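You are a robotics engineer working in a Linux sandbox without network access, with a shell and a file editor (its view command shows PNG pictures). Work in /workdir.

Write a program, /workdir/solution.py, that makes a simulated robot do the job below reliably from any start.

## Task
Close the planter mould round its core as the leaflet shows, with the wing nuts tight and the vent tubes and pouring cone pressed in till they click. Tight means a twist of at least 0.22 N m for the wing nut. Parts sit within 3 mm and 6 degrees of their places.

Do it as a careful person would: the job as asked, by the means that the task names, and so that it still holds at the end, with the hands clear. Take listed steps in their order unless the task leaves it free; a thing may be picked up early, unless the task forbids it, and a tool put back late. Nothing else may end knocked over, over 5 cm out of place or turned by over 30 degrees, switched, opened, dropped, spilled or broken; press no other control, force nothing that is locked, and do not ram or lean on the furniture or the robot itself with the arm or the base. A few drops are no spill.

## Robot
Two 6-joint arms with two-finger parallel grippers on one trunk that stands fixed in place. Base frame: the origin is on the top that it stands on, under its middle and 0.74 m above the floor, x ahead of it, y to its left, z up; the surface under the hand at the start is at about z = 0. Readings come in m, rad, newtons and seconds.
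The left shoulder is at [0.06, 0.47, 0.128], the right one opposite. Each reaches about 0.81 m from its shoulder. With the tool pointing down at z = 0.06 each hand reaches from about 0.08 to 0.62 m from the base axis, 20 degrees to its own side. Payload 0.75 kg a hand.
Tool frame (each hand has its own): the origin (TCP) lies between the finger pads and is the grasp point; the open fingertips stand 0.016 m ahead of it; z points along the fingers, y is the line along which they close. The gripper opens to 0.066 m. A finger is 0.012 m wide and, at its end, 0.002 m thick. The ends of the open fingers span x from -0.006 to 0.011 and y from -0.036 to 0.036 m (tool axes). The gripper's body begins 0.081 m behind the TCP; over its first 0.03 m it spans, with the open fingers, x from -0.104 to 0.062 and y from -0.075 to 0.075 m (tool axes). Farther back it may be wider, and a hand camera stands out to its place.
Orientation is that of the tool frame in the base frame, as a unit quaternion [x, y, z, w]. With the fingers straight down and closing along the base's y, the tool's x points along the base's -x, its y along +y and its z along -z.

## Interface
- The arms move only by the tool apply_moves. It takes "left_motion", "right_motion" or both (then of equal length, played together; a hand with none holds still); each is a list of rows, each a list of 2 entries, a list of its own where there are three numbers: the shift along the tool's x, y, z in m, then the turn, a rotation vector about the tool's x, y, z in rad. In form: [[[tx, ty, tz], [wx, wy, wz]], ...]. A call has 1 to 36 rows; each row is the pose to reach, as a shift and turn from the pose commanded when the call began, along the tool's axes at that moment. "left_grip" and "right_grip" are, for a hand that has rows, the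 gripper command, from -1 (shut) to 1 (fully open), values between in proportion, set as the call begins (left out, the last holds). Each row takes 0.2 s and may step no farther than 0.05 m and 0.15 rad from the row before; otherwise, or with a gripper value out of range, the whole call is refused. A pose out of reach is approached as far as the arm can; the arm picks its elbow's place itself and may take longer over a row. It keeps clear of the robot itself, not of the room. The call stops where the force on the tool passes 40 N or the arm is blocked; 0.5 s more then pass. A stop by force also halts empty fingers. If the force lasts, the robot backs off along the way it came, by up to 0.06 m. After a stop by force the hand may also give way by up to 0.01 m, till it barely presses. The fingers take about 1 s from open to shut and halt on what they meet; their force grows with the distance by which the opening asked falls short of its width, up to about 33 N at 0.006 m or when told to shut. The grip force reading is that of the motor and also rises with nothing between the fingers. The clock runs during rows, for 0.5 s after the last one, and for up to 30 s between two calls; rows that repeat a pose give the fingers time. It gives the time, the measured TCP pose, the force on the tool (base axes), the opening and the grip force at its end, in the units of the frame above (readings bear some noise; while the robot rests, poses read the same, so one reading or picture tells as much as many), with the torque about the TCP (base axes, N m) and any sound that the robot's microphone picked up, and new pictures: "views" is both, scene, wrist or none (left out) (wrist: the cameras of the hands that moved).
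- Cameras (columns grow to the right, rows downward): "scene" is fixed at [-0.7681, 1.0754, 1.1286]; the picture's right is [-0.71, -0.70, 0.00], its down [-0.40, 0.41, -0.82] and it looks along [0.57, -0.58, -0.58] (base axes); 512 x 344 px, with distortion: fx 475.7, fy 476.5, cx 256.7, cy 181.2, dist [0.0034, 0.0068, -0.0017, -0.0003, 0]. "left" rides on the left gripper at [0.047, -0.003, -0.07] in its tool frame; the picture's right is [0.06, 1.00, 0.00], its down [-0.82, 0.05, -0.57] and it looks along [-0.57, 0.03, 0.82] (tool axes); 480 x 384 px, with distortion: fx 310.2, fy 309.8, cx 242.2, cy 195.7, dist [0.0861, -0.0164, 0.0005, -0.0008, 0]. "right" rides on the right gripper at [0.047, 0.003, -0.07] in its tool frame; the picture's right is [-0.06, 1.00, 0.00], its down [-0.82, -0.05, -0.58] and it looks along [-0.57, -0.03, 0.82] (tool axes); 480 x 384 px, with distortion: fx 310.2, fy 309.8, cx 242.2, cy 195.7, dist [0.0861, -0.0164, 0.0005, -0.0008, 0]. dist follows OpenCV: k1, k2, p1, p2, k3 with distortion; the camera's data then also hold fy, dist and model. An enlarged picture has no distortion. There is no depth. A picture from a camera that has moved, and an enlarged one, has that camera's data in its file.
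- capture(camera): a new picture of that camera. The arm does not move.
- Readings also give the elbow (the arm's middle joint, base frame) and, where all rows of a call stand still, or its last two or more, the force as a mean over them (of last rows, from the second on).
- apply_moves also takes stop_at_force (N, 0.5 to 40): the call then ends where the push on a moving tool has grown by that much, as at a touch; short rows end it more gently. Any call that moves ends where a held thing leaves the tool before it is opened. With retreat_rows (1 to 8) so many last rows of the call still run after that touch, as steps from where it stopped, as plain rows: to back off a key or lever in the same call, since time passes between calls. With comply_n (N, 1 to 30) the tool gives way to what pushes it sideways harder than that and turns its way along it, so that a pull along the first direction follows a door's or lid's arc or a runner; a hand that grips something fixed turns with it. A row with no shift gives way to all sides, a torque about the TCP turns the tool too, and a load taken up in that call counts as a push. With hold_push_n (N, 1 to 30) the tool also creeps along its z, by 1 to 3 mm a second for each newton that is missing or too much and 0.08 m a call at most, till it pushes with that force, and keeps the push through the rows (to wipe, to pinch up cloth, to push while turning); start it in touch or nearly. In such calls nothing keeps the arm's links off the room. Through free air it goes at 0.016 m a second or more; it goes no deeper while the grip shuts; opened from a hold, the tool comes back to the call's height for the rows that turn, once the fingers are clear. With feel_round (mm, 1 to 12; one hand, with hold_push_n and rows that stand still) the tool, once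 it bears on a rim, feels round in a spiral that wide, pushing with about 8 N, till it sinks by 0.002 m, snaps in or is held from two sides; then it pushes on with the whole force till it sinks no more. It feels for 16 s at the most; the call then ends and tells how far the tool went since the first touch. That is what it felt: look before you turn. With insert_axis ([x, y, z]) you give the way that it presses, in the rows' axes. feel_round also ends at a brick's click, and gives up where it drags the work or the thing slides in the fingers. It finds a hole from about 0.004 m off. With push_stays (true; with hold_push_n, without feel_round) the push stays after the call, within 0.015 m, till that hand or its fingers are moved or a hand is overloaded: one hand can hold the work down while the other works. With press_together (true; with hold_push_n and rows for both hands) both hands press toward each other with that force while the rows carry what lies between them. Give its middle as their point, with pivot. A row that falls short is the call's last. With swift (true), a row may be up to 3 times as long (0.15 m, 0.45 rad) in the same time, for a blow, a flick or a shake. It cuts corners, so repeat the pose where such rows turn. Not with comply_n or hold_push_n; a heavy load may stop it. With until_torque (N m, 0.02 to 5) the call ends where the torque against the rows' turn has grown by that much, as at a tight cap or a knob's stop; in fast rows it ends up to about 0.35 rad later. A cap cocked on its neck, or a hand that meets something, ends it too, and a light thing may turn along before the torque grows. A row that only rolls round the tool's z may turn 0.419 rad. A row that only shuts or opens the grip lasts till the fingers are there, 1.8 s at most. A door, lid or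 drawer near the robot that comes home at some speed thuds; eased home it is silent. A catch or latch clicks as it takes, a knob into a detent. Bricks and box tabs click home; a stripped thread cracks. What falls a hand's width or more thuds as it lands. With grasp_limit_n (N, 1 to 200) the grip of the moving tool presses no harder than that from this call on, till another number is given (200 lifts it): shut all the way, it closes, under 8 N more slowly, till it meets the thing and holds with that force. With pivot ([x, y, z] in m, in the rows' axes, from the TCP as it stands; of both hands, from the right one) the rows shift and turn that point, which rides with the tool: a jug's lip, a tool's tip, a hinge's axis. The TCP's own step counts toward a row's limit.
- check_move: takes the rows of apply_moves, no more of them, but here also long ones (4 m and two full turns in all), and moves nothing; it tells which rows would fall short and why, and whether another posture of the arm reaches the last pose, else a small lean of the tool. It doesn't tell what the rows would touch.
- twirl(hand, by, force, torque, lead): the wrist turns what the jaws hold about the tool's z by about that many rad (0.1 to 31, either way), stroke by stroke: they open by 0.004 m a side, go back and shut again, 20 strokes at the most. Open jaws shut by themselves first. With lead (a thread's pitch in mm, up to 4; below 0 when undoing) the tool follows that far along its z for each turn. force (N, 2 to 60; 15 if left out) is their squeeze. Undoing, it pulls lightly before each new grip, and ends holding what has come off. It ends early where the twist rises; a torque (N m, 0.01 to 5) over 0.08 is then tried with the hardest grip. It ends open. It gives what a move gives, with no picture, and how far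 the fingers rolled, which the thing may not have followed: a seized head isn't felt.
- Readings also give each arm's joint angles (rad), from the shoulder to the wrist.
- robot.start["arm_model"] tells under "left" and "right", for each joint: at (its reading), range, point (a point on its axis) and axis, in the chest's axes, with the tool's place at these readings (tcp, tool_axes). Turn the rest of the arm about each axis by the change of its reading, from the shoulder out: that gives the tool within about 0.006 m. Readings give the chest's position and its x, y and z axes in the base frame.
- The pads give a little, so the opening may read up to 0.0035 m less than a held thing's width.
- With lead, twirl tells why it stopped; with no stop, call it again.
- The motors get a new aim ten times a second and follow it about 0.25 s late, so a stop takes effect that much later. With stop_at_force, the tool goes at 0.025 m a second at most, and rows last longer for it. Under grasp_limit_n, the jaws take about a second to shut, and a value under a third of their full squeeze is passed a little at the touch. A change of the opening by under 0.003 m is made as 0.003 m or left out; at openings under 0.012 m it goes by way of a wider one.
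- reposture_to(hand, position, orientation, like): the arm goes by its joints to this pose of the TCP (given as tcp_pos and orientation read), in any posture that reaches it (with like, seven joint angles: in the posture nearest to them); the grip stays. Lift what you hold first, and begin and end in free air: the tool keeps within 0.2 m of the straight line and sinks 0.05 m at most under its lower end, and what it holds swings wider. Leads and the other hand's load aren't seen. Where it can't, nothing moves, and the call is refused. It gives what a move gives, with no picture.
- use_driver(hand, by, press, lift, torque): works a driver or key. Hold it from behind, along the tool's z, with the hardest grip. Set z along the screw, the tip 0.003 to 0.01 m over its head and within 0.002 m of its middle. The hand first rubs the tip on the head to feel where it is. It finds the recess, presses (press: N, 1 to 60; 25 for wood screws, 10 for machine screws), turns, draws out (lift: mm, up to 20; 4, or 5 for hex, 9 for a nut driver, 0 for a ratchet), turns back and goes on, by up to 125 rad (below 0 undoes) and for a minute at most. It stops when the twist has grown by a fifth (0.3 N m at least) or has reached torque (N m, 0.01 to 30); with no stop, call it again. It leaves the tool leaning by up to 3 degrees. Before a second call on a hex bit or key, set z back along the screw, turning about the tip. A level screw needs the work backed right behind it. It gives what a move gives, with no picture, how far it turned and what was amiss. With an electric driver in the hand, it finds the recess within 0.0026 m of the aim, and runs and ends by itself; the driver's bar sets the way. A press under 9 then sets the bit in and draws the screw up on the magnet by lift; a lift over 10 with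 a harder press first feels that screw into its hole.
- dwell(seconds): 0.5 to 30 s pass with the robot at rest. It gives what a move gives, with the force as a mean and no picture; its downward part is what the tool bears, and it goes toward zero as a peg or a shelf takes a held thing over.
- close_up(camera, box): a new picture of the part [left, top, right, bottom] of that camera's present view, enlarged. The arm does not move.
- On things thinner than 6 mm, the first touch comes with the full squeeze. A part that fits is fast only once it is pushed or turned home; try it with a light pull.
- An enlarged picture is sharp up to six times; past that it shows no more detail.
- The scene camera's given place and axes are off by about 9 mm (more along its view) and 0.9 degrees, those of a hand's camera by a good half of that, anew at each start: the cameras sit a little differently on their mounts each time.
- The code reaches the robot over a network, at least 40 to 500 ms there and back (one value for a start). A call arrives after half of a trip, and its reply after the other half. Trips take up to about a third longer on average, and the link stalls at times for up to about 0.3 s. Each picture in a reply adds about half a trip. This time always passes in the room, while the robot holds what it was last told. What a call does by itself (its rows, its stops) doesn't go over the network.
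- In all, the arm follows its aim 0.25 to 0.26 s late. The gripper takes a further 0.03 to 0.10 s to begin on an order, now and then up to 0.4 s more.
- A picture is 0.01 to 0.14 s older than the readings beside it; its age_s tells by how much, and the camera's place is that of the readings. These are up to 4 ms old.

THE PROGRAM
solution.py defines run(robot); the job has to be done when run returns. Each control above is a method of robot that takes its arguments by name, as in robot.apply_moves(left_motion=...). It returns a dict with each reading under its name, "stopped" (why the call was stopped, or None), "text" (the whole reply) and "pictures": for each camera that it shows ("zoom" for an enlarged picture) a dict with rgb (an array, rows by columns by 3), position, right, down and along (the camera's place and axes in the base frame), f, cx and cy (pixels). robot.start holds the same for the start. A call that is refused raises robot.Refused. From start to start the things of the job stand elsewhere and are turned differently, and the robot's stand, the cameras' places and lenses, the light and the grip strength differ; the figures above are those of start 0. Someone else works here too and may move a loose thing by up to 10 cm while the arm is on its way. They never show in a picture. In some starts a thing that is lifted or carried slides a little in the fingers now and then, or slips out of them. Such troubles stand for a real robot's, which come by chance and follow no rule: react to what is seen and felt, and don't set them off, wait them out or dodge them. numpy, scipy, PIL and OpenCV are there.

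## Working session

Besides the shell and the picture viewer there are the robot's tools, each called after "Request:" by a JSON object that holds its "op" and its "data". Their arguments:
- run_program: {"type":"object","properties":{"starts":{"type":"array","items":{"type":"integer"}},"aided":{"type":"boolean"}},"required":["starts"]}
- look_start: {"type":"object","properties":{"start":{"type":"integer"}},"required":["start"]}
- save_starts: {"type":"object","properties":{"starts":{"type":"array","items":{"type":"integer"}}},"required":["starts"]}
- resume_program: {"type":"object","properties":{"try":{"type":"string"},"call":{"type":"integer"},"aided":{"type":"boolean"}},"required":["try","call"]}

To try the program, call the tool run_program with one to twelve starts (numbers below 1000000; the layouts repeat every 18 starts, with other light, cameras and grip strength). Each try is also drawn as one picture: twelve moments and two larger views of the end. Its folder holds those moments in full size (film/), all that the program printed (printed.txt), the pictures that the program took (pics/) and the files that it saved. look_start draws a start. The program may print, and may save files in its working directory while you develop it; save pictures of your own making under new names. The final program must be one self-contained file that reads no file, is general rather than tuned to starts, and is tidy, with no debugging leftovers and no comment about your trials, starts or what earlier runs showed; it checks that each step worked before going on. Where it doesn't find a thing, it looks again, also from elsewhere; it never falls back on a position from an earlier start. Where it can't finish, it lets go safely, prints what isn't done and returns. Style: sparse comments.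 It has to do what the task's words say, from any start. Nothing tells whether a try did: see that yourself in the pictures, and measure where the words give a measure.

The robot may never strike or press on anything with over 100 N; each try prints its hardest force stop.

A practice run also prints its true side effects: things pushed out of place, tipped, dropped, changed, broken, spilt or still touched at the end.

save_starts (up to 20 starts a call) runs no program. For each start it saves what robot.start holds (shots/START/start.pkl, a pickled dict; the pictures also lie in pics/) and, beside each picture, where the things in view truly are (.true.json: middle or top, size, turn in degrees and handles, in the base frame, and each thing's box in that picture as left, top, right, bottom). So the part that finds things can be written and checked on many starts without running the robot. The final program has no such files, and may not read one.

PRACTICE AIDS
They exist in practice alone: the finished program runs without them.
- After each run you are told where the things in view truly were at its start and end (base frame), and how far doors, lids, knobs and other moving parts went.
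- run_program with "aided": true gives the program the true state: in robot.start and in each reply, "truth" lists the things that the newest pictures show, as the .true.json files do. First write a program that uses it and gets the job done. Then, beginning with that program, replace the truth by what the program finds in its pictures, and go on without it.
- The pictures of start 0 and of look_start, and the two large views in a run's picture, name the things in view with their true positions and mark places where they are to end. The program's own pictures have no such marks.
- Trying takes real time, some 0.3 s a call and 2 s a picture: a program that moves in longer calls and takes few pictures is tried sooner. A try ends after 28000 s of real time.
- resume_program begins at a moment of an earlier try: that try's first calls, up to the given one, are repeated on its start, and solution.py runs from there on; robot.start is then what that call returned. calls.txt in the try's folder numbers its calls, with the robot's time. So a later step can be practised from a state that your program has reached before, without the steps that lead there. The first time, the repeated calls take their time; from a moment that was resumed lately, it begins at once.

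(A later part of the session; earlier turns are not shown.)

```bash
cd /workdir; cat src/e_fit.py src/f_plan.py src/g_find.py
```

```text
# ---------------------------------------------------------------- fitting models to pictures

class Shot:
    """A picture of a wrist camera with the joint readings it was taken at, or of the scene camera."""

    def __init__(self, arm, pic):
        self.arm, self.view = arm, View(pic, arm.gain if arm else table_gain(pic["rgb"]))
        self.given = camera_frame(pic)
        if arm:
            self.gap, self.read = arm.gap, arm.ik(self.given @ inv(arm.nominal))

    def fingers(self):
        return [(fingers(self.gap), inv(self.arm.mount))] if self.arm else []

    def tool(self):
        return self.arm.fk(self.read + self.arm.offset)

    def camera(self):
        return self.tool() @ self.arm.mount if self.arm else self.given

    def pixels(self, P):
        return self.view.project(apply(inv(self.camera()), P))


class Fit:
    """The pose near a guess at which a mesh's edges lie on the pictures' edges.

    The guess is good to `spread` (shift in mm, turn in degrees) in the frame `axes`;
    `error` is how far off an edge may be at first; `around` lists what, besides the fingers, can hide the mesh.
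    """

    def __init__(self, mesh, guess, shots, axes, spread, error, around=(), count=220):
        cameras = [inv(shot.camera()) for shot in shots]
        scale = [shot.view.f / norm(apply(C @ guess, mesh.V.mean(0))) for shot, C in zip(shots, cameras)]
        others = [[] if around is None else shot.fingers() + [(m, C @ T) for m, T in around]
                  for shot, C in zip(shots, cameras)]
        weight = 1 / (np.array(spread) * np.repeat([MM, DEG], 3))
        pose = guess
        for _ in range(6):
            sigmas = [max(1.3, error * s) for s in scale]
            self.edges = [Edges(shot.view, mesh, C @ pose, Stage([(mesh, C @ pose)] + hiding), 2.5 * sigma + 1, count)
                          for shot, C, hiding, sigma in zip(shots, cameras, others, sigmas)]
            for share in (1, 0.85, 0.7, 0.6):
                terms = [e.equations(C @ pose, max(1.3, share * sigma))
                         for e, C, sigma in zip(self.edges, cameras, sigmas)]
                self.information, g = (sum(t) for t in zip(*terms))
                J = weight[:, None] * adjoint(inv(axes) @ pose)
                r = weight * untwist(inv(axes) @ pose @ inv(guess) @ axes)
                pose = pose @ twist(np.linalg.solve(self.information + J.T @ J, g - J.T @ r))
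            if max(sigmas) < 2.5:
                break
            error *= 0.42
        self.pose, self.seen = pose, sum(e.weight.sum() for e in self.edges)
        self.quality = sum(e.sure @ e.weight for e in self.edges) / (self.seen + 3)
        self.support = sum(e.strength @ e.weight for e in self.edges) / (self.seen + 3)


def root(information, shift_floor, turn_floor):
    """Whitening matrix for a fit's error, with a floor under its precision."""
    covariance = inv(information + 1e-3 * np.eye(6)) + np.diag(np.repeat([shift_floor, turn_floor], 3) ** 2)
    return np.linalg.cholesky(inv(covariance)).T


class Calibration:
    """Finds the arms' joint offsets and camera mounts from views of the fingers and of things on the table."""

    SPREAD = np.tile(np.r_[[2 * DEG] * 6, 4 * MM, 4 * MM, 8 * MM, [0.6 * DEG] * 3], 2)

    def __init__(self, arms):
        self.arms, self.x, self.sightings = arms, np.zeros(24), {}

    def add(self, shot, thing, fit):
        floor = (0.2 * MM, 0.06 * DEG) if thing else (0.3 * MM, 0.3 * DEG)
        self.sightings[shot, thing] = inv(fit.pose) @ shot.camera(), root(fit.information, *floor)

    def add_fingers(self, shots, errors):
        for error in errors:
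            for shot in shots:
                tool = shot.tool()
                self.add(shot, None, Fit(fingers(shot.gap), tool, [shot], tool, (6, 6, 12, 1, 1, 1), error, None, 120))
            self.solve()

    def residuals(self, x, origins):
        for arm, own in zip(self.arms, x[:24].reshape(2, 12)):
            arm.offset, arm.mount = own[:6], arm.nominal @ twist(own[6:])
        for (thing, origin), own in zip(origins.items(), x[24:].reshape(-1, 3)):
            thing.pose = origin @ flat(*own)
        cameras = {shot: inv(shot.camera()) for shot in {shot for shot, _ in self.sightings}}
        return np.array([W @ untwist(T @ (cameras[shot] @ thing.pose if thing else inv(shot.arm.mount)))
                         for (shot, thing), (T, W) in self.sightings.items()])

    def solve(self):
        before = [arm.offset.copy() for arm in self.arms]
        origins = {t: flat(*t.pose[:2, 3], heading(t.pose[:, 0])) for _, t in self.sightings if t}
        x = np.r_[self.x, np.zeros(3 * len(origins))]
        spread = np.r_[self.SPREAD, [0.1, 0.1, 0.5] * len(origins)]
        for _ in range(4):
            r = self.residuals(x, origins)
            J = np.stack([self.residuals(x + 1e-6 * e, origins) - r for e in np.eye(len(x))], -1) * 1e6
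            w = 1 / (1 + (r ** 2).sum(1) / (20 + 3 * np.median((r ** 2).sum(1))))
            H = np.einsum("nij,nik,n->jk", J, J, w) + np.diag(spread ** -2)
            x = x - np.linalg.solve(H, np.einsum("nij,ni,n->j", J, r, w) + x / spread ** 2)
        self.x, self.misfit = x[:24], norm(self.residuals(x, origins), axis=1)
        for arm, old in zip(self.arms, before):
            arm.q = arm.q + arm.offset - old
            arm.tool = arm.fk(arm.q)
# ---------------------------------------------------------------- clearance and routes

FINGER_POINTS, BODY_POINTS = surface(FINGERS[0], 0.008), surface(BODY, 0.015)


def hand_points(opening, load=None):
    """The hand and what it holds, in the tool's frame."""
    one = FINGER_POINTS + [0, opening / 2, 0]
    return np.concatenate([one, one * [1, -1, 1], BODY_POINTS] + ([] if load is None else [load]))


class Map:
    """Heights of what stands on the table, grown by several margins."""

    CELL, CORNER, SHAPE = 0.002, np.array([-0.3, -0.9]), (600, 900)
    MARGINS = np.float32([0, 2, 4, 6, 8, 12, 18, 26]) * np.float32(MM)

    def __init__(self, meshes):
        tri = np.concatenate([apply(T, m.V)[m.F[m.N @ T[2, :3] > 0.02]] for m, T in meshes])
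        tri = tri[np.argsort(tri[:, :, 2].max(1))]
        cells = np.round(16 * (tri[:, :, 1::-1] - self.CORNER[::-1]) / self.CELL).astype(np.int32)
        height = np.full(self.SHAPE, -1, np.float32)
        for corners, z in zip(cells, tri[:, :, 2].max(1).tolist()):
            cv2.fillConvexPoly(height, corners, z, cv2.LINE_8, 4)
        layers = []
        for margin in self.MARGINS:
            r = int(round(margin / self.CELL))
            layers.append(cv2.dilate(height, (np.hypot(*np.mgrid[-r:r + 1, -r:r + 1]) < r + 0.45).astype(np.uint8)))
        self.layers = np.stack(layers, -1)

    def gaps(self, P):
        """Each point's distance from the things on the table; below 0 inside them."""
        cell = np.clip(np.round((P[..., :2] - self.CORNER) / self.CELL).astype(int), 0, np.array(self.SHAPE) - 1)
        above = P[..., 2:].astype(np.float32) - self.layers[cell[..., 0], cell[..., 1]]
        return np.minimum(above, self.MARGINS).max(-1)

    def clearance(self, arm, q, points, table=0.0):
        """For each posture in q. `table` is added to the height over the table top."""
        out = []
        for chunk in np.array_split(q, len(q) // 60 + 1):
            elbow, wrist, T = arm.chain(chunk)
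            P = placed(T, points)
            forearm = wrist[:, None] + np.linspace(0, 1, 12)[:, None] * (elbow - wrist)[:, None] - 0.04 * EZ
            gap = np.minimum(self.gaps(P).min(1), self.gaps(forearm).min(1))
            out.append(np.minimum(gap, P[..., 2].min(1) + table))
        return np.concatenate(out)


def line(arm, start, end, step=0.015):
    """Postures along a straight line between two poses of the tool, without the first."""
    move = untwist(inv(start) @ end)
    n = int(max(norm(move[:3]) / step, norm(move[3:]) / 0.1)) + 1
    return arm.ik(np.array([start @ twist(move * k / n) for k in range(1, n + 1)]))


def duration(path):
    return sum(abs((b - a) * [1.5, 1.5, 1.5, 1, 1, 1]).max() for a, b in zip(path, path[1:]))


def route(arm, goal, obstacles, points):
    """Postures that lead to a goal, rising at both ends and between them as far as needed, and their clearance."""
    def raised(q, heights):
        out = [arm.ik(shift(z=h) @ arm.fk(q)) for h in heights]
        return [(0, q)] + [(h, p) for h, p in zip(heights, out) if arm.ease(p) > min(0, arm.ease(q)) - 0.005
                           and abs(p - q).max() < 1.5]

    def upright(q, h):
        return list(line(arm, arm.fk(q), shift(z=h) @ arm.fk(q), 0.04)) if h else []

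    start, chance, options = arm.q, np.random.default_rng(0), []
    ends = [raised(q, (0.03, 0.06, 0.1, 0.15, 0.22)) for q in (start, goal)]
    ample = min([0.02] + [obstacles.clearance(arm, np.array([q for _, q in end]), points).max() - MM for end in ends])
    for up, a in ends[0]:
        for down, b in ends[1]:
            half = (a + b) / 2
            detours = half - [0, 0.2, 0, 0, 0, 0] + chance.normal(size=(240 // len(ends[0]) // len(ends[1]), 6)) * 0.35
            for middle in [m for _, m in raised(half, (0.07, 0.15, 0.25))] + [half - [0, 0.4, 0, 0, 0, 0], *detours]:
                options.append((duration([start, a, middle, b, goal]), up, down, [a, middle, b]))
    best = None
    for _, up, down, via in sorted(options, key=lambda o: o[0]):
        q = np.concatenate([np.linspace(a, b, int(duration([a, b]) / 0.06) + 2) for a, b in zip(via, via[1:])])
        floor = min(0, arm.ease(via[0]), arm.ease(via[2])) - 0.1
        within = arm.ease(q).min() > floor and arm.slack(via[1]) > 0.04
        gap = obstacles.clearance(arm, q[::4], points).min() if within else -1
        if best is None or gap > best[0] + MM:
            gap = min(gap, obstacles.clearance(arm, q, points).min())
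            if best is None or gap > best[0] + MM:
                best = gap, upright(start, up) + via[1:2] + upright(goal, down)[::-1] + [goal]
            if gap > ample:
                break
    return best[1], best[0]


BACK = shift(z=-0.055)
RELAY = 3           # the cost of putting a part down on its way


def cheapest(options, surcharge):
    """Of (cost, ...) tuples, the one that is cheapest with its surcharge; None if none is finite."""
    best = None
    for option in sorted((o for o in options if o[0] < np.inf), key=lambda o: o[0])[:400]:
        if best and option[0] >= best[0]:
            break
        cost = option[0] + surcharge(*option[1:])
        if cost < (best[0] if best else np.inf):
            best = (cost,) + option[1:]
    return best


class Planner:
    """Chooses the arm, the grip and the end pose for bringing a part from one place to another."""

    def __init__(self, arms, kind, obstacles, shelf=()):
        self.arms, self.kind, self.obstacles, self.shelf = arms, kind, obstacles, list(shelf)

    @staticmethod
    def strain(arm, tools):
        ease = np.min([arm.ease(arm.ik(T)) for T in tools], 0)
        return np.where(ease > 0.02, 6 * np.maximum(0, 0.3 - ease), np.inf)

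    def room(self, arm, grip, pose):
        """A cost for how near the open hand comes to other things."""
        q = arm.ik(pose @ grip.pose @ np.array([np.eye(4), BACK]))
        gap = self.obstacles.clearance(arm, q, hand_points(grip.opening), table=0.02).min()
        return max(0, 9 - gap / MM) ** 2 / 10 if gap > 0.0005 else np.inf

    def at_rest(self, arm, grip, poses):
        """The cost of taking the part, or of putting it down, at each of the poses."""
        T = poses @ grip.pose
        dip, low = grip.dip(T), (T[:, 2, :3] @ grip.bulk.T).min(1) + T[:, 2, 3]
        ok = (low > 0.004) & (dip < 0.004) & (T[:, 2, 2] < 0.1)
        cost = 2 * (1 + T[:, 2, 2]) + 2 * abs(T[:, 2, 1]) + 400 * dip + 200 * np.maximum(0, 0.012 - low)
        cost[~ok], T = np.inf, T[ok]
        if ok.any():
            cost[ok] += self.strain(arm, [T, T @ BACK, shift(z=0.06) @ T])
        return cost

    def take(self, arm, grip, pose):
        cost = self.at_rest(arm, grip, pose[None])[0]
        return cost + self.room(arm, grip, pose) if cost < np.inf else cost

    def takes(self, pose, failed=()):
        options = [(self.take(arm, grip, pose) + 2 * failed.count(grip), arm, grip)
                   for arm in self.arms for grip in self.kind.grips]
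        return sorted((o for o in options if o[0] < np.inf), key=lambda o: o[0])

    def end(self, arm, grip, goals, rise, near=None):
        """The cheapest of the goals for this grip, to be come at from `rise` above."""
        T = goals @ grip.pose
        costs = grip.cost + self.strain(arm, [T, shift(z=rise / 2) @ T, shift(z=rise) @ T, T @ BACK])
        if near is not None:
            costs = costs + 0.1 * abs(arm.ik(T) - near).max(1)
        return cheapest(zip(costs, goals), lambda goal: self.room(arm, grip, goal))

    def direct(self, takes, pose, goals, rise):
        ends = {}

        def surcharge(arm, grip):
            ends[arm, grip] = self.end(arm, grip, goals, rise, arm.ik(pose @ grip.pose))
            return ends[arm, grip][0] - grip.cost if ends[arm, grip] else np.inf

        best = cheapest([(c + grip.cost, arm, grip) for c, arm, grip in takes], surcharge)
        return best and best + (ends[best[1:]][1],)

    def spots(self, stands):
        """Poses at which the part could be put down, and a cost for each."""
        grid = np.mgrid[0.12:0.53:0.035, -0.42:0.45:0.035].reshape(2, -1).T
        grid = grid[self.obstacles.gaps(np.c_[grid, np.zeros(len(grid))]) > 0.025]
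        ground = np.array([flat(x, y, yaw * DEG) for x, y in grid for yaw in range(0, 360, 30)])
        poses = np.concatenate([ground @ rest for _, rest in stands])
        gap = self.obstacles.gaps(placed(poses, self.kind.points[::len(self.kind.points) // 30]) * [1, 1, 0]).min(1)
        costs = np.repeat([cost for cost, _ in stands], len(ground)) + 100 * (0.026 - gap)
        return np.array(list(poses[gap > 0.01]) + self.shelf), np.r_[costs[gap > 0.01], [0.5] * len(self.shelf)]

    def relay(self, takes, goals, rise):
        """A spot from which the part can be taken in a better way, if need be after one more such stop."""
        spots, stop = self.spots(self.kind.stands)
        if not (takes and len(spots)):
            return None
        stop += 0.5 * norm(spots[:, :2, 3] - goals[0, :2, 3], axis=1)
        hands = [(arm, grip) for arm in self.arms for grip in self.kind.grips]
        at = np.array([self.at_rest(*hand, spots) for hand in hands])
        ends = [row.min() + hand[1].cost < np.inf and self.end(*hand, goals, rise) for hand, row in zip(hands, at)]
        ends = np.array([end[0] if end else np.inf for end in ends])
        onward = np.minimum(ends, RELAY + (at + stop + (at + ends[:, None]).min(0)).min(1))
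        first = np.array([c + 2 * (grip.cost == np.inf) + at[hands.index((arm, grip))] for c, arm, grip in takes])
        second = at + onward[:, None]
        options = [(first[i, k] + stop[k] + second[j, k], takes[i][1:], hands[j], spots[k])
                   for k, (i, j) in enumerate(zip(first.argmin(0), second.argmin(0)))]
        best = cheapest(options, lambda a, b, spot: self.room(*a, spot) + self.room(*b, spot))
        return best and (best[0] + RELAY, *best[1], best[3])
# ---------------------------------------------------------------- finding things

ENOUGH = 0.45       # share of a thing's edges that a picture has to bear out


def clues(shot):
    """For each colour class, how much each pixel speaks for it; grey things show by their contrast."""
    view = shot.view
    size = max(5, int(5 * MM * view.f / shot.camera()[2, 3]) | 1)
    out = likeness(view.rgb)
    out[WHITE] *= ramp(view.rgb.min(2), 0.45, 0.62)
    contrast = cv2.morphologyEx(np.sqrt(view.rgb.mean(2)), cv2.MORPH_GRADIENT, np.ones((size, size)))
    coloured = cv2.dilate(out[[ORANGE, GREEN, BLUE]].max(0), np.ones((size + 2, size + 2)))
    out[STEEL] = ramp(contrast, 0.04, 0.14) * (1 - coloured)
    return out


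def silhouette(shot, placed, floor=0.0):
    """Where the fingers are in a picture, and what stands higher than a floor."""
    mask = np.zeros(shot.view.size[::-1], np.uint8)
    C = inv(shot.camera())
    stage = Stage(shot.fingers() + [(m, C @ T) for m, T in placed] + [(FINGERS[0], shift(z=-1))])
    high = apply(shot.camera(), np.dstack([stage.xy, np.ones_like(stage.w)]) / stage.w[..., None])[..., 2].max(1)
    uv = shot.view.c + shot.view.f * stage.xy[high > floor + 0.004]
    for corners in np.round(np.clip(uv, -9000, 9000)).astype(np.int32):
        cv2.fillConvexPoly(mask, corners, 1)
    return cv2.dilate(mask, np.ones((7, 7), np.uint8))


def seeing(shots, point, within=1.05):
    """The shots that show a point, the nearest to their middle first."""
    off = [abs((shot.pixels(point) / shot.view.size - [0.5, 0.45]) * 2).max() for shot in shots]
    return [shots[k] for k in np.argsort(off) if off[k] < within]


class Search:
    """Looks for things in several pictures at once: every place on the table is tried against the colours seen
    along the rays through it, and the best places are checked by fitting the thing's edges."""

    CELL = 0.003

    def __init__(self, shots, lo=(-0.04, -0.6), hi=(0.69, 0.6), floor=0.0):
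        self.shots, self.clues, self.floor = shots, [clues(shot) for shot in shots], floor
        self.chance = np.random.default_rng(0)
        self.ground = np.mgrid[lo[0] - 0.06:hi[0] + 0.06:self.CELL, lo[1] - 0.06:hi[1] + 0.06:self.CELL]
        self.ground = self.ground.transpose(1, 2, 0)
        self.within = ((self.ground > lo) & (self.ground < hi)).all(2) & (norm(self.ground, axis=2) > 0.1)

    def level(self, z):
        return np.dstack([self.ground, np.full(self.within.shape, self.floor + z)])

    def layer(self, maps, z):
        total, P = 0, self.level(z)
        for shot, picture in zip(self.shots, maps):
            uv = np.clip(shot.pixels(P), -9, 9000).astype(np.float32)
            total = total + cv2.remap(picture, uv, None, cv2.INTER_LINEAR)
        return total[..., 0] / np.maximum(total[..., 1], 1)

    def votes(self, kind, rest, maps):
        """Yaws and, for each, how well the thing would explain the colours at every place."""
        P = apply(rest, kind.marks)
        levels = np.linspace(P[:, 2].max(), P[:, 2].min(), min(5, int(np.ptp(P[:, 2]) / 0.012) + 1), endpoint=False)
        if np.ptp(P[:, 2]) < 0.025:
            slices = [(self.layer(maps, np.percentile(P[:, 2], 75)), P)]
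        else:
            slices = [(self.layer(maps, z), P[abs(P[:, 2] - z) < 0.0065]) for z in levels]
        yaws = np.arange(0, 360 / (kind.order or 360) if abs(rest[2, 2]) > 0.99 else 360, 15) * DEG
        if kind is LEAFLET:
            yaws = np.arange(-12, 13, 6) * DEG
        half = int(norm(P[:, :2], axis=1).max() / self.CELL) + 6
        scores = np.zeros((len(yaws),) + self.within.shape, np.float32)
        for score, yaw in zip(scores, yaws):
            for layer, points in slices:
                inside = np.zeros((2 * half + 1,) * 2, np.float32)
                i, j = np.round(apply(turn(z=yaw), points)[:, :2] / self.CELL).astype(int).T + half
                inside[i, j] = 1
                halo = cv2.dilate(inside, np.ones((9, 9))) - cv2.dilate(inside, np.ones((5, 5)))
                score += cv2.filter2D(layer, -1, inside / inside.sum() - 0.7 * halo / halo.sum()) / len(slices)
        return yaws, scores

    def best_views(self, kind, pose, free):
        """The shots that show most of a thing, the best first."""
        P, worth = apply(pose, kind.points[::len(kind.points) // 40 + 1]), []
        for shot, mask in zip(self.shots, free):
            uv = shot.pixels(P)
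            u, v = uv[shot.view.inside(uv, 3)].astype(int).T
            worth.append((mask[v, u].sum() / len(P)) ** 2 * shot.view.f / norm(P[0] - shot.camera()[:3, 3]))
        return [self.shots[k] for k in np.argsort(worth)[::-1] if worth[k] > 0.4 * max(worth)]

    @staticmethod
    def fit(kind, guess, shot, known, error, count):
        centre = apply(guess, kind.centre)
        near = [(m, T) for m, T in known if norm(apply(T, m.V.mean(0)) - centre) < 0.2]
        axes = flat(*centre[:2], heading(guess[:, 2]), centre[2])
        sway = (0.3, 0.3) if abs(guess[2, 2]) > 0.9 else (8, 2)
        return Fit(kind.mesh, guess, [shot], axes, (8, 8, 1, *sway, 15), error, near, count)

    def check(self, kind, guesses, views, known):
        """The guess that fits best, each picture for itself since they agree only to some millimetres."""
        error, options = 0.002 + 0.03 * max(kind.size), []
        rough = sorted((self.fit(kind, g, views[0], known, error, 50) for g in guesses), key=lambda f: -f.support)
        for first in rough:
            if len(options) < 3 and all(kind.differ(first.pose, o.pose) > 0.003 for o in options):
                fits = [self.fit(kind, first.pose, shot, known, error, 120) for shot in views[:3]]
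                best = max(fits, key=lambda f: f.support * f.seen ** 0.3)
                best.support = (2 * best.support + np.mean([f.support for f in fits])) / 3
                options.append(best)
        return max(options, key=lambda f: f.support)

    def variants(self, kind, pose, rests):
        """Other ways in which a thing might lie at about the same place."""
        centre, scatter = apply(pose, kind.centre)[:2], self.chance.normal
        return [flat(*scatter(centre, 0.003), heading(pose[:, 2]) - heading(rest[:, 2]) + scatter(yaw, 8) * DEG, self.floor)
                @ rest for rest in rests if abs(rest[2, 2]) < 0.9 for yaw in (-45, -20, 0, 0, 20, 45, 90, 160, 200, 270)]

    def find(self, kind, count, known, tries=3, fallen=False):
        """Fits for up to `count` things besides the known ones, and the failed candidates, the best first."""
        holders = [(m, T) for m, T in known if kind in (CLIP, TUBE) and (m.C == WOOD).all() and not self.floor]
        solid = [(m, T) for m, T in known if not holders or (m.C != WOOD).any()]
        free = [np.float32(1 - silhouette(shot, solid, self.floor)) for shot in self.shots]
        maps = [np.dstack([clue[kind.clue].max(0) * mask, mask]) for clue, mask in zip(self.clues, free)]
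        rests = kind.rests + (kind.fallen if fallen else [])
        ballots = [self.votes(kind, rest, maps) for rest in rests]
        sockets = Map(holders + STAND).gaps(self.level(0)) < 0
        for rest, (_, scores) in zip(rests, ballots):
            scores *= sockets == (apply(rest, kind.mesh.V)[:, 2].min() > MM)
        heights, found = Map(solid + STAND), []
        vacant = self.within & (heights.gaps(self.level(0.004)) > (0 if self.floor else 0.003))
        if self.floor:
            vacant &= heights.gaps(self.level(-0.004)) <= 0
        best = np.max([scores.max(0) for _, scores in ballots], 0)
        for _ in range(count + tries):
            vote, peak = (best * vacant).max(), self.ground.reshape(-1, 2)[(best * vacant).argmax()]
            good = [f for f in found if f.support > ENOUGH]
            if vote < 0.1 or len(good) >= count and vote < 0.7 * min(f.vote for f in good[:count]):
                break
            near = vacant & (norm(self.ground - peak, axis=2) < 0.006 + 0.2 * max(kind.size))
            vacant &= norm(self.ground - peak, axis=2) > 0.004 + 0.5 * np.sort(kind.size)[1]
            guesses = [(s[near].max(), flat(*self.ground[near][s[near].argmax()], yaw, self.floor) @ rest)
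                       for rest, (yaws, scores) in zip(rests, ballots) for yaw, s in zip(yaws, scores)]
            guesses = sorted(guesses, key=lambda o: -o[0])[:max(24, 12 * len(rests))]
            guesses = [g for v, g in guesses if v > 0.8 * vote - 0.05]
            views = self.best_views(kind, guesses[0], free)
            if not views:
                continue
            others = known + [(kind.mesh, f.pose) for f in good]
            fit = self.check(kind, guesses, views, others)
            for _ in range(3):
                if fallen and 0.35 < fit.support < 0.65:
                    fit = self.check(kind, self.variants(kind, fit.pose, rests) + [fit.pose], views, others)
            fit.vote, fit.centre = vote, apply(fit.pose, kind.centre)
            if self.floor and heights.gaps(np.r_[fit.centre[:2], self.floor - 0.004]) > 0:
                continue
            twins = [f for f in found if norm(f.centre - fit.centre) < 0.004 + 0.6 * min(kind.size)]
            if all(fit.support > f.support for f in twins):
                found = sorted([f for f in found if f not in twins] + [fit], key=lambda f: -f.support)
            if fit.support > ENOUGH:
                vacant &= Map([(kind.mesh, fit.pose)]).gaps(self.level(0)) > 0.003
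        return found
```

```bash
cd /workdir; cat src/h_hands.py src/i_start.py
```

```text
# ---------------------------------------------------------------- moving about and looking

class Trouble(Exception):
    pass


class Thing:
    """seat: its place in the plate's frame once it has been put there; done: checked, and made fast if need be."""

    def __init__(self, kind, pose):
        self.kind, self.pose, self.seat, self.done = kind, pose, None, False
        self.failed, self.strokes = [], 0

    def centre(self):
        return apply(self.pose, self.kind.centre)

    def points(self):
        return apply(self.pose, self.kind.points)


CAMERA_DOWN = turn(z=-QUARTER_TURN) @ turn(x=np.pi)


class Hands:
    """Both arms and what is known of the things on the table."""

    def __init__(self, robot):
        self.robot, self.sounds = robot, []
        self.arms = [Arm(robot, side, self.sounds) for side in ("left", "right")]
        self.things, self.fixtures, self.leaflet = [], [], []
        self.plate, self.mould_lost, self.last_seen, self.missed = None, False, {}, []
        self.chance = np.random.default_rng(0)

    def meshes(self, without=()):
        held = [arm.held for arm in self.arms]
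        return [(t.kind.mesh, t.pose) for t in self.things if t not in without and t not in held]

    def map(self, without=(), extra=()):
        return Map(self.meshes(without) + STAND + BEYOND + self.fixtures + list(extra))

    def outline(self, arm, opening=None):
        load = arm.held and apply(arm.hold, arm.held.kind.points)
        return hand_points(max(arm.gap, opening or 0), load)

    def check_hold(self, arm):
        if arm.held and arm.gap < arm.grip.least - 0.0005:
            thing, arm.held = arm.held, None
            thing.pose = arm.tool @ arm.hold
            self.miss(thing)

    def miss(self, thing):
        self.things.remove(thing)
        self.last_seen[thing.kind] = thing.centre() * [1, 1, 0]
        self.missed.append(thing)
        raise Trouble("a %s went missing" % thing.kind.name)

    def park(self, arm):
        q = np.array([np.sign(arm.shoulder[1]) * 0.25, -0.5, 1.9, 0, 1.5, 0])
        if abs(arm.q - q).max() > 0.2:
            self.go(arm, q)

    def go(self, arm, q, opening=None):
        for _ in range(3):
            arm.sync()
            path, gap = route(arm, q, self.map(), self.outline(arm, opening))
            self.note("go", arm.side, q, gap, len(path))
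            if gap < 0:
                raise Trouble("no clear way for the %s arm" % arm.side)
            arrived = arm.follow(path, opening=opening)
            self.check_hold(arm)
            if arrived and abs(arm.q - q).max() < 0.12:
                return
            if arm.reply["stopped"]:
                break
        raise Trouble("the %s arm was stopped on its way" % arm.side)

    def travel(self, arm, T, opening=None):
        for other in self.arms:
            if other is not arm:
                self.park(other)
        self.go(arm, arm.ik(T), opening)

    def straight(self, arm, T, step=0.02, **args):
        arm.follow(line(arm, arm.tool, T), step=step, **args)
        self.check_hold(arm)

    def shoot(self, arm, points=None, margin=0.006):
        """A picture, enlarged to the given points."""
        pic = self.robot.start["pictures"][arm.side]
        size = np.array(pic["rgb"].shape[1::-1])
        middle, half = size / 2, size / 2
        if points is not None:
            P = apply(inv(arm.tool @ arm.mount), points)
            z = np.maximum(P[:, 2:], 0.03)
            uv = P[:, :2] / z * pic["f"] * 1.02 + [pic["cx"], pic["cy"]]
            grow = margin * pic["f"] / z
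            lo, hi = np.clip((uv - grow).min(0), 0, size), np.clip((uv + grow).max(0), 0, size)
            half = size / 2 * np.clip(((hi - lo) / size).max(), 0.2, 1)
            middle = np.clip((lo + hi) / 2, half, size - half)
        window = [int(round(v)) for v in np.r_[middle - half, middle + half]]
        return Shot(arm, arm.call("close_up", camera=arm.side, box=window)["pictures"]["zoom"])

    def gaze(self, arm, point, distance, yaw, pitch=0.0, roll=0.0):
        """Tool pose from which the camera looks at a point; yaw counts from the line from the shoulder."""
        bearing = heading(point - arm.shoulder) + yaw
        camera = frame(point) @ turn(z=bearing) @ turn(y=-pitch) @ turn(x=roll) @ shift(z=distance)
        return camera @ turn(z=np.pi) @ CAMERA_DOWN @ inv(arm.mount)

    def usable(self, arm, poses, obstacles, margin=0.02):
        """The postures for those of the poses that are within reach and clear."""
        q = arm.ik(np.array(poses))
        q = q[arm.ease(q) > 0.03]
        return q[obstacles.clearance(arm, q, self.outline(arm)) > margin] if len(q) else q

    def tour(self, arm, postures):
        """Goes to each of the postures that can be reached, the nearest first."""
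        postures = list(postures)
        while postures:
            q = postures.pop(np.argmin([duration([arm.q, q]) for q in postures]))
            try:
                self.travel(arm, arm.fk(q), OPEN)
            except Trouble:
                continue
            yield

    def go_and_see(self, point):
        """Brings a camera near a point from a new side; returns its arm."""
        obstacles, options = self.map(), []
        for arm in self.arms:
            poses = [self.gaze(arm, point, distance, yaw * DEG, pitch * DEG)
                     for yaw in range(0, 360, 30) for pitch in (15, 35) for distance in (0.18, 0.25)]
            for q in self.usable(arm, poses, obstacles):
                now, then = (apply(T, arm.mount[:3, 3]) - point for T in (arm.tool, arm.fk(q)))
                options.append((duration([arm.q, q]) + 10 * norm(then) + 5 * (angle(now, then) < 0.5), arm, q))
        if not options:
            raise Trouble("there is no way to have a closer look")
        _, arm, q = min(options, key=lambda o: o[0])
        self.travel(arm, arm.fk(q), OPEN)
        return arm

    def survey(self, places, distance, count, earlier=()):
        """Pictures that, with earlier ones, show the places on the table as often as can be."""
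        def shows(camera):
            P = apply(inv(camera), places)
            u, v = abs(P[:, 0] / P[:, 2]), P[:, 1] / P[:, 2]
            return ((u < 0.68) & (abs(v) < 0.53) & ((v < -0.28) | (u < 0.35 + 0.3 * v))) / norm(P, axis=1)

        obstacles, options = self.map(), []
        for arm in self.arms:
            poses = [self.gaze(arm, p, distance, yaw * DEG, lean * DEG) for p in places[::len(places) // 50 + 1]
                     for yaw in range(0, 360, 45) for lean in (0, 15, 35)]
            options += [(arm, q) for q in self.usable(arm, poses, obstacles)]
        worth = np.array([shows(arm.fk(q) @ arm.mount) for arm, q in options])
        want = 0.2 ** sum((shows(shot.camera()) > 0 for shot in earlier), np.zeros(len(places)))
        chosen, shots = [], []
        for _ in range(count if options else 0):
            k = np.argmax(worth @ want)
            chosen.append(options[k])
            want *= 1 - 0.8 * (worth[k] > 0)
        for arm in self.arms:
            shots += [self.shoot(arm) for _ in self.tour(arm, [q for a, q in chosen if a is arm])]
        return shots

    def varied_views(self, arm, point, count):
        poses = [self.gaze(arm, point, 0.28, yaw * DEG, pitch * DEG, roll * DEG)
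                 for yaw in range(-165, 180, 30) for pitch in (0, 20, 40) for roll in (-20, 0, 20)]
        q = self.usable(arm, poses, self.map())
        chosen = [q[norm(q - arm.q, axis=1).argmin()]]
        while len(chosen) < count:
            chosen.append(q[norm((q[:, None] - chosen) * [2, 2, 2, 1, 1.5, 0.5], axis=2).min(1).argmax()])
        return chosen

    def around(self, thing, arm=None):
        """What may hide a thing."""
        near = [t for t in self.things if norm(t.centre() - thing.centre()) > 0.25]
        out = self.meshes(near + [thing])
        if arm is not None and arm.held not in (None, thing):
            out.append((arm.held.kind.mesh, arm.tool @ arm.hold))
        return out

    def note(self, *what):
        pass
# ---------------------------------------------------------------- getting to know the table

def places(lo, hi):
    grid = np.mgrid[lo[0]:hi[0]:0.03, lo[1]:hi[1]:0.03].reshape(2, -1).T
    grid = np.c_[grid, np.full(len(grid), 0.03)]
    return grid[Map(STAND).gaps(grid) > 0]


TABLE = (0.0, -0.58), (0.66, 0.63)
LID_TOP = 0.116
FLOORS = 0, 0.019, LID_TOP      # the table, the plate or a block, the lid


def cover(height):
    """What the arms keep above until they know what stands on the table."""
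    return [(prism(box(500, 800), 0, height, ANY), shift(0.3))]


class Bench(Hands):
    def calibrate_fingers(self, cal, arm):
        poses = [self.gaze(arm, np.array([0.3, arm.shoulder[1] / 2, 0]), 0.42, yaw * DEG, 15 * DEG)
                 for yaw in range(0, 360, 30)]
        q = self.usable(arm, poses, self.map())
        self.travel(arm, arm.fk(min(q, key=lambda p: duration([arm.q, p]))), OPEN)
        arm.gain = table_gain(self.robot.capture(camera=arm.side)["pictures"][arm.side]["rgb"])
        shots = [self.shoot(arm)]
        for opening in (0.04, 0.018):
            arm.set_fingers(opening)
            shots.append(self.shoot(arm))
        cal.add_fingers(shots, (8 * MM, 3 * MM, 1 * MM, 0.4 * MM))
        return shots

    def landmark(self, thing, shot, guess, error):
        spread = np.array([1, 1, 1, 0.25, 0.25, 0.25]) * error / MM
        return Fit(thing.kind.mesh, guess, [shot], frame(thing.centre()), spread, error, self.around(thing))

    def calibrate_on_plate(self, cal, shot):
        plate, centre = self.plate, self.plate.pose[:2, 3]
        guesses = [plate.pose]
        if sum(s.arm is shot.arm for s, t in cal.sightings if t) < 3:
            found = Search([shot], centre - 0.15, centre + 0.15).find(PLATE, 1, [], 0)
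            guesses += [PLATE.nearest(f.pose, plate.pose) for f in found]
        fit = max((self.landmark(plate, shot, guess, 12 * MM) for guess in guesses), key=lambda f: f.quality)
        fit = self.landmark(plate, shot, fit.pose, 6 * MM)
        self.note("cal", shot, fit, cal)
        if fit.quality > 0.6:
            cal.add(shot, plate, fit)
            cal.solve()

    def calibrate_on_all(self, cal, shots, error):
        for thing in self.things:
            for shot in seeing(shots, thing.centre(), 0.9):
                fit = self.landmark(thing, shot, thing.pose, error)
                cal.sightings.pop((shot, thing), None)
                if fit.quality > 0.6 and fit.seen > 60:
                    cal.add(shot, thing, fit)
        cal.solve()
        self.note("calibrated", cal)

    def first_sight(self, kind, shots):
        """The thing's pose in the first picture that shows it well; the cameras do not agree yet."""
        for shot in shots:
            for fit in Search([shot]).find(kind, 1, [], 0):
                self.note("first", kind, fit)
                if fit.quality > 0.6:
                    return fit.pose
        raise Trouble("the %s was not found" % kind.name)

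    def place_leaflet(self, guess, shots):
        """The leaflet's stand is only to be kept clear of, by a wider margin where it was seen poorly."""
        shots = [s for s in shots if s.view.inside(s.pixels(apply(guess, LEAFLET.points[::50]))).mean() > 0.1]
        fit = shots and Fit(LEAFLET.mesh, guess, shots, frame(guess[:3, 3]), (15, 15, 1, 0.2, 0.5, 3), 15 * MM)
        pose, margin = (fit.pose, 0.011) if fit and fit.support > 0.5 and fit.seen > 250 else (guess, 0.02)
        self.note("leaflet", margin, U(pose), fit and (round(fit.support, 2), fit.seen))
        self.leaflet = [(LEAFLET.mesh, shift(x, y) @ pose) for x in (-margin, 0) for y in (-margin, margin)]

    def missing(self, kind):
        return kind.count - sum(t.kind is kind for t in self.things)

    def add_found(self, kind, searches, enough=ENOUGH, fallen=False):
        """Adds what the best of the searches finds. Where a thing was sought in vain, it takes more to believe in one."""
        count, known = self.missing(kind), self.meshes() + STAND + self.leaflet
        results = [search.find(kind, count, known, 4, fallen) for search in searches if count]
        for fit in sum(results, []):
            fit.support -= 0.06 * sum(t.kind is kind and norm(t.centre() - fit.centre) < 0.015 for t in self.missed)
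        fits = max(results, key=lambda fits: max([f.support for f in fits], default=0), default=[])
        fits.sort(key=lambda f: -f.support)
        self.note("found", kind, fits)
        self.things += [Thing(kind, kind.settled(fit.pose, fit.pose)) for fit in fits[:count] if fit.support > enough]

    def take_stock(self, kinds, shots, fallen=False):
        """Finds all things of these kinds, and takes more pictures for as long as some are missing."""
        for attempt in range(3):
            if attempt:
                shots += self.survey(places(*TABLE), 0.38, 4, shots)
            search = Search(shots)
            for kind in kinds:
                if kind is CLIP:
                    self.clips_in_sockets(shots)
                self.add_found(kind, [search], ENOUGH - 0.05 * attempt, fallen or attempt > 0)
            if not any(self.missing(kind) for kind in kinds):
                break

    def clips_in_sockets(self, shots):
        for holder in [t for t in self.things if t.kind is CLIP_BLOCK]:
            sockets = apply(holder.pose, np.outer([-78, -26, 26, 78], EX) * MM)[:, :2]
            search = Search(shots, sockets.min(0) - 0.01, sockets.max(0) + 0.01)
            search.within &= norm(search.ground[:, :, None] - sockets, axis=3).min(2) < 0.009
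            self.add_found(CLIP, [search], 0.3)

    def look_for(self, kind):
        """Looks where a thing was last seen, also on top of other things, and then all over the table."""
        if kind in self.last_seen:
            centre = self.last_seen.pop(kind)[:2]
            shots = self.survey(places(centre - 0.13, centre + 0.13), 0.32, 3)
            self.add_found(kind, [Search(shots, centre - 0.2, centre + 0.2, floor) for floor in FLOORS], 0.52, True)
        if self.missing(kind):
            shots = self.survey(places(*TABLE), 0.42, 10)
            self.add_found(kind, [Search(shots, floor=floor) for floor in FLOORS], 0.5, True)
        if self.missing(kind):
            self.take_stock([kind], shots, True)

    def get_ready(self):
        cal = Calibration(self.arms)
        self.fixtures = cover(130)
        for arm in self.arms:
            self.park(arm)
        scene = Shot(None, self.robot.capture(camera="scene")["pictures"]["scene"])
        self.fixtures = cover(260)
        hands = [shot for arm in self.arms[::-1] for shot in self.calibrate_fingers(cal, arm)]
        shots = self.survey(places(*TABLE), 0.42, 10)
        plate, leaflet = (self.first_sight(kind, [scene] + shots) for kind in (PLATE, LEAFLET))
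        self.plate = Thing(PLATE, plate)
        self.things = [self.plate]
        self.fixtures = cover(130) + [(LEAFLET.mesh, shift(-0.02, y) @ leaflet) for y in (-0.02, 0.02)]
        close = []
        for arm in self.arms[::-1]:
            for _ in self.tour(arm, self.varied_views(arm, apply(self.plate.pose, [0, 0, 0.04]), 5)):
                close.append(self.shoot(arm, self.plate.points(), 0.015))
                self.calibrate_on_plate(cal, close[-1])
        cal.add_fingers(hands, [0.6 * MM])
        self.calibrate_on_all(cal, shots + close, 6 * MM)
        self.place_leaflet(frame(self.plate.pose[:3, 3] - plate[:3, 3]) @ leaflet, shots + close)
        self.take_stock([LID, QUARTER, CORE], shots)
        for error in (8 * MM, 4 * MM):
            self.calibrate_on_all(cal, shots + close, error)
        self.take_stock([VENT_BLOCK, CLIP_BLOCK, CLIP, TUBE, CONE, NUT], shots)
        self.fixtures = self.leaflet
        self.note("stock", shots)
```

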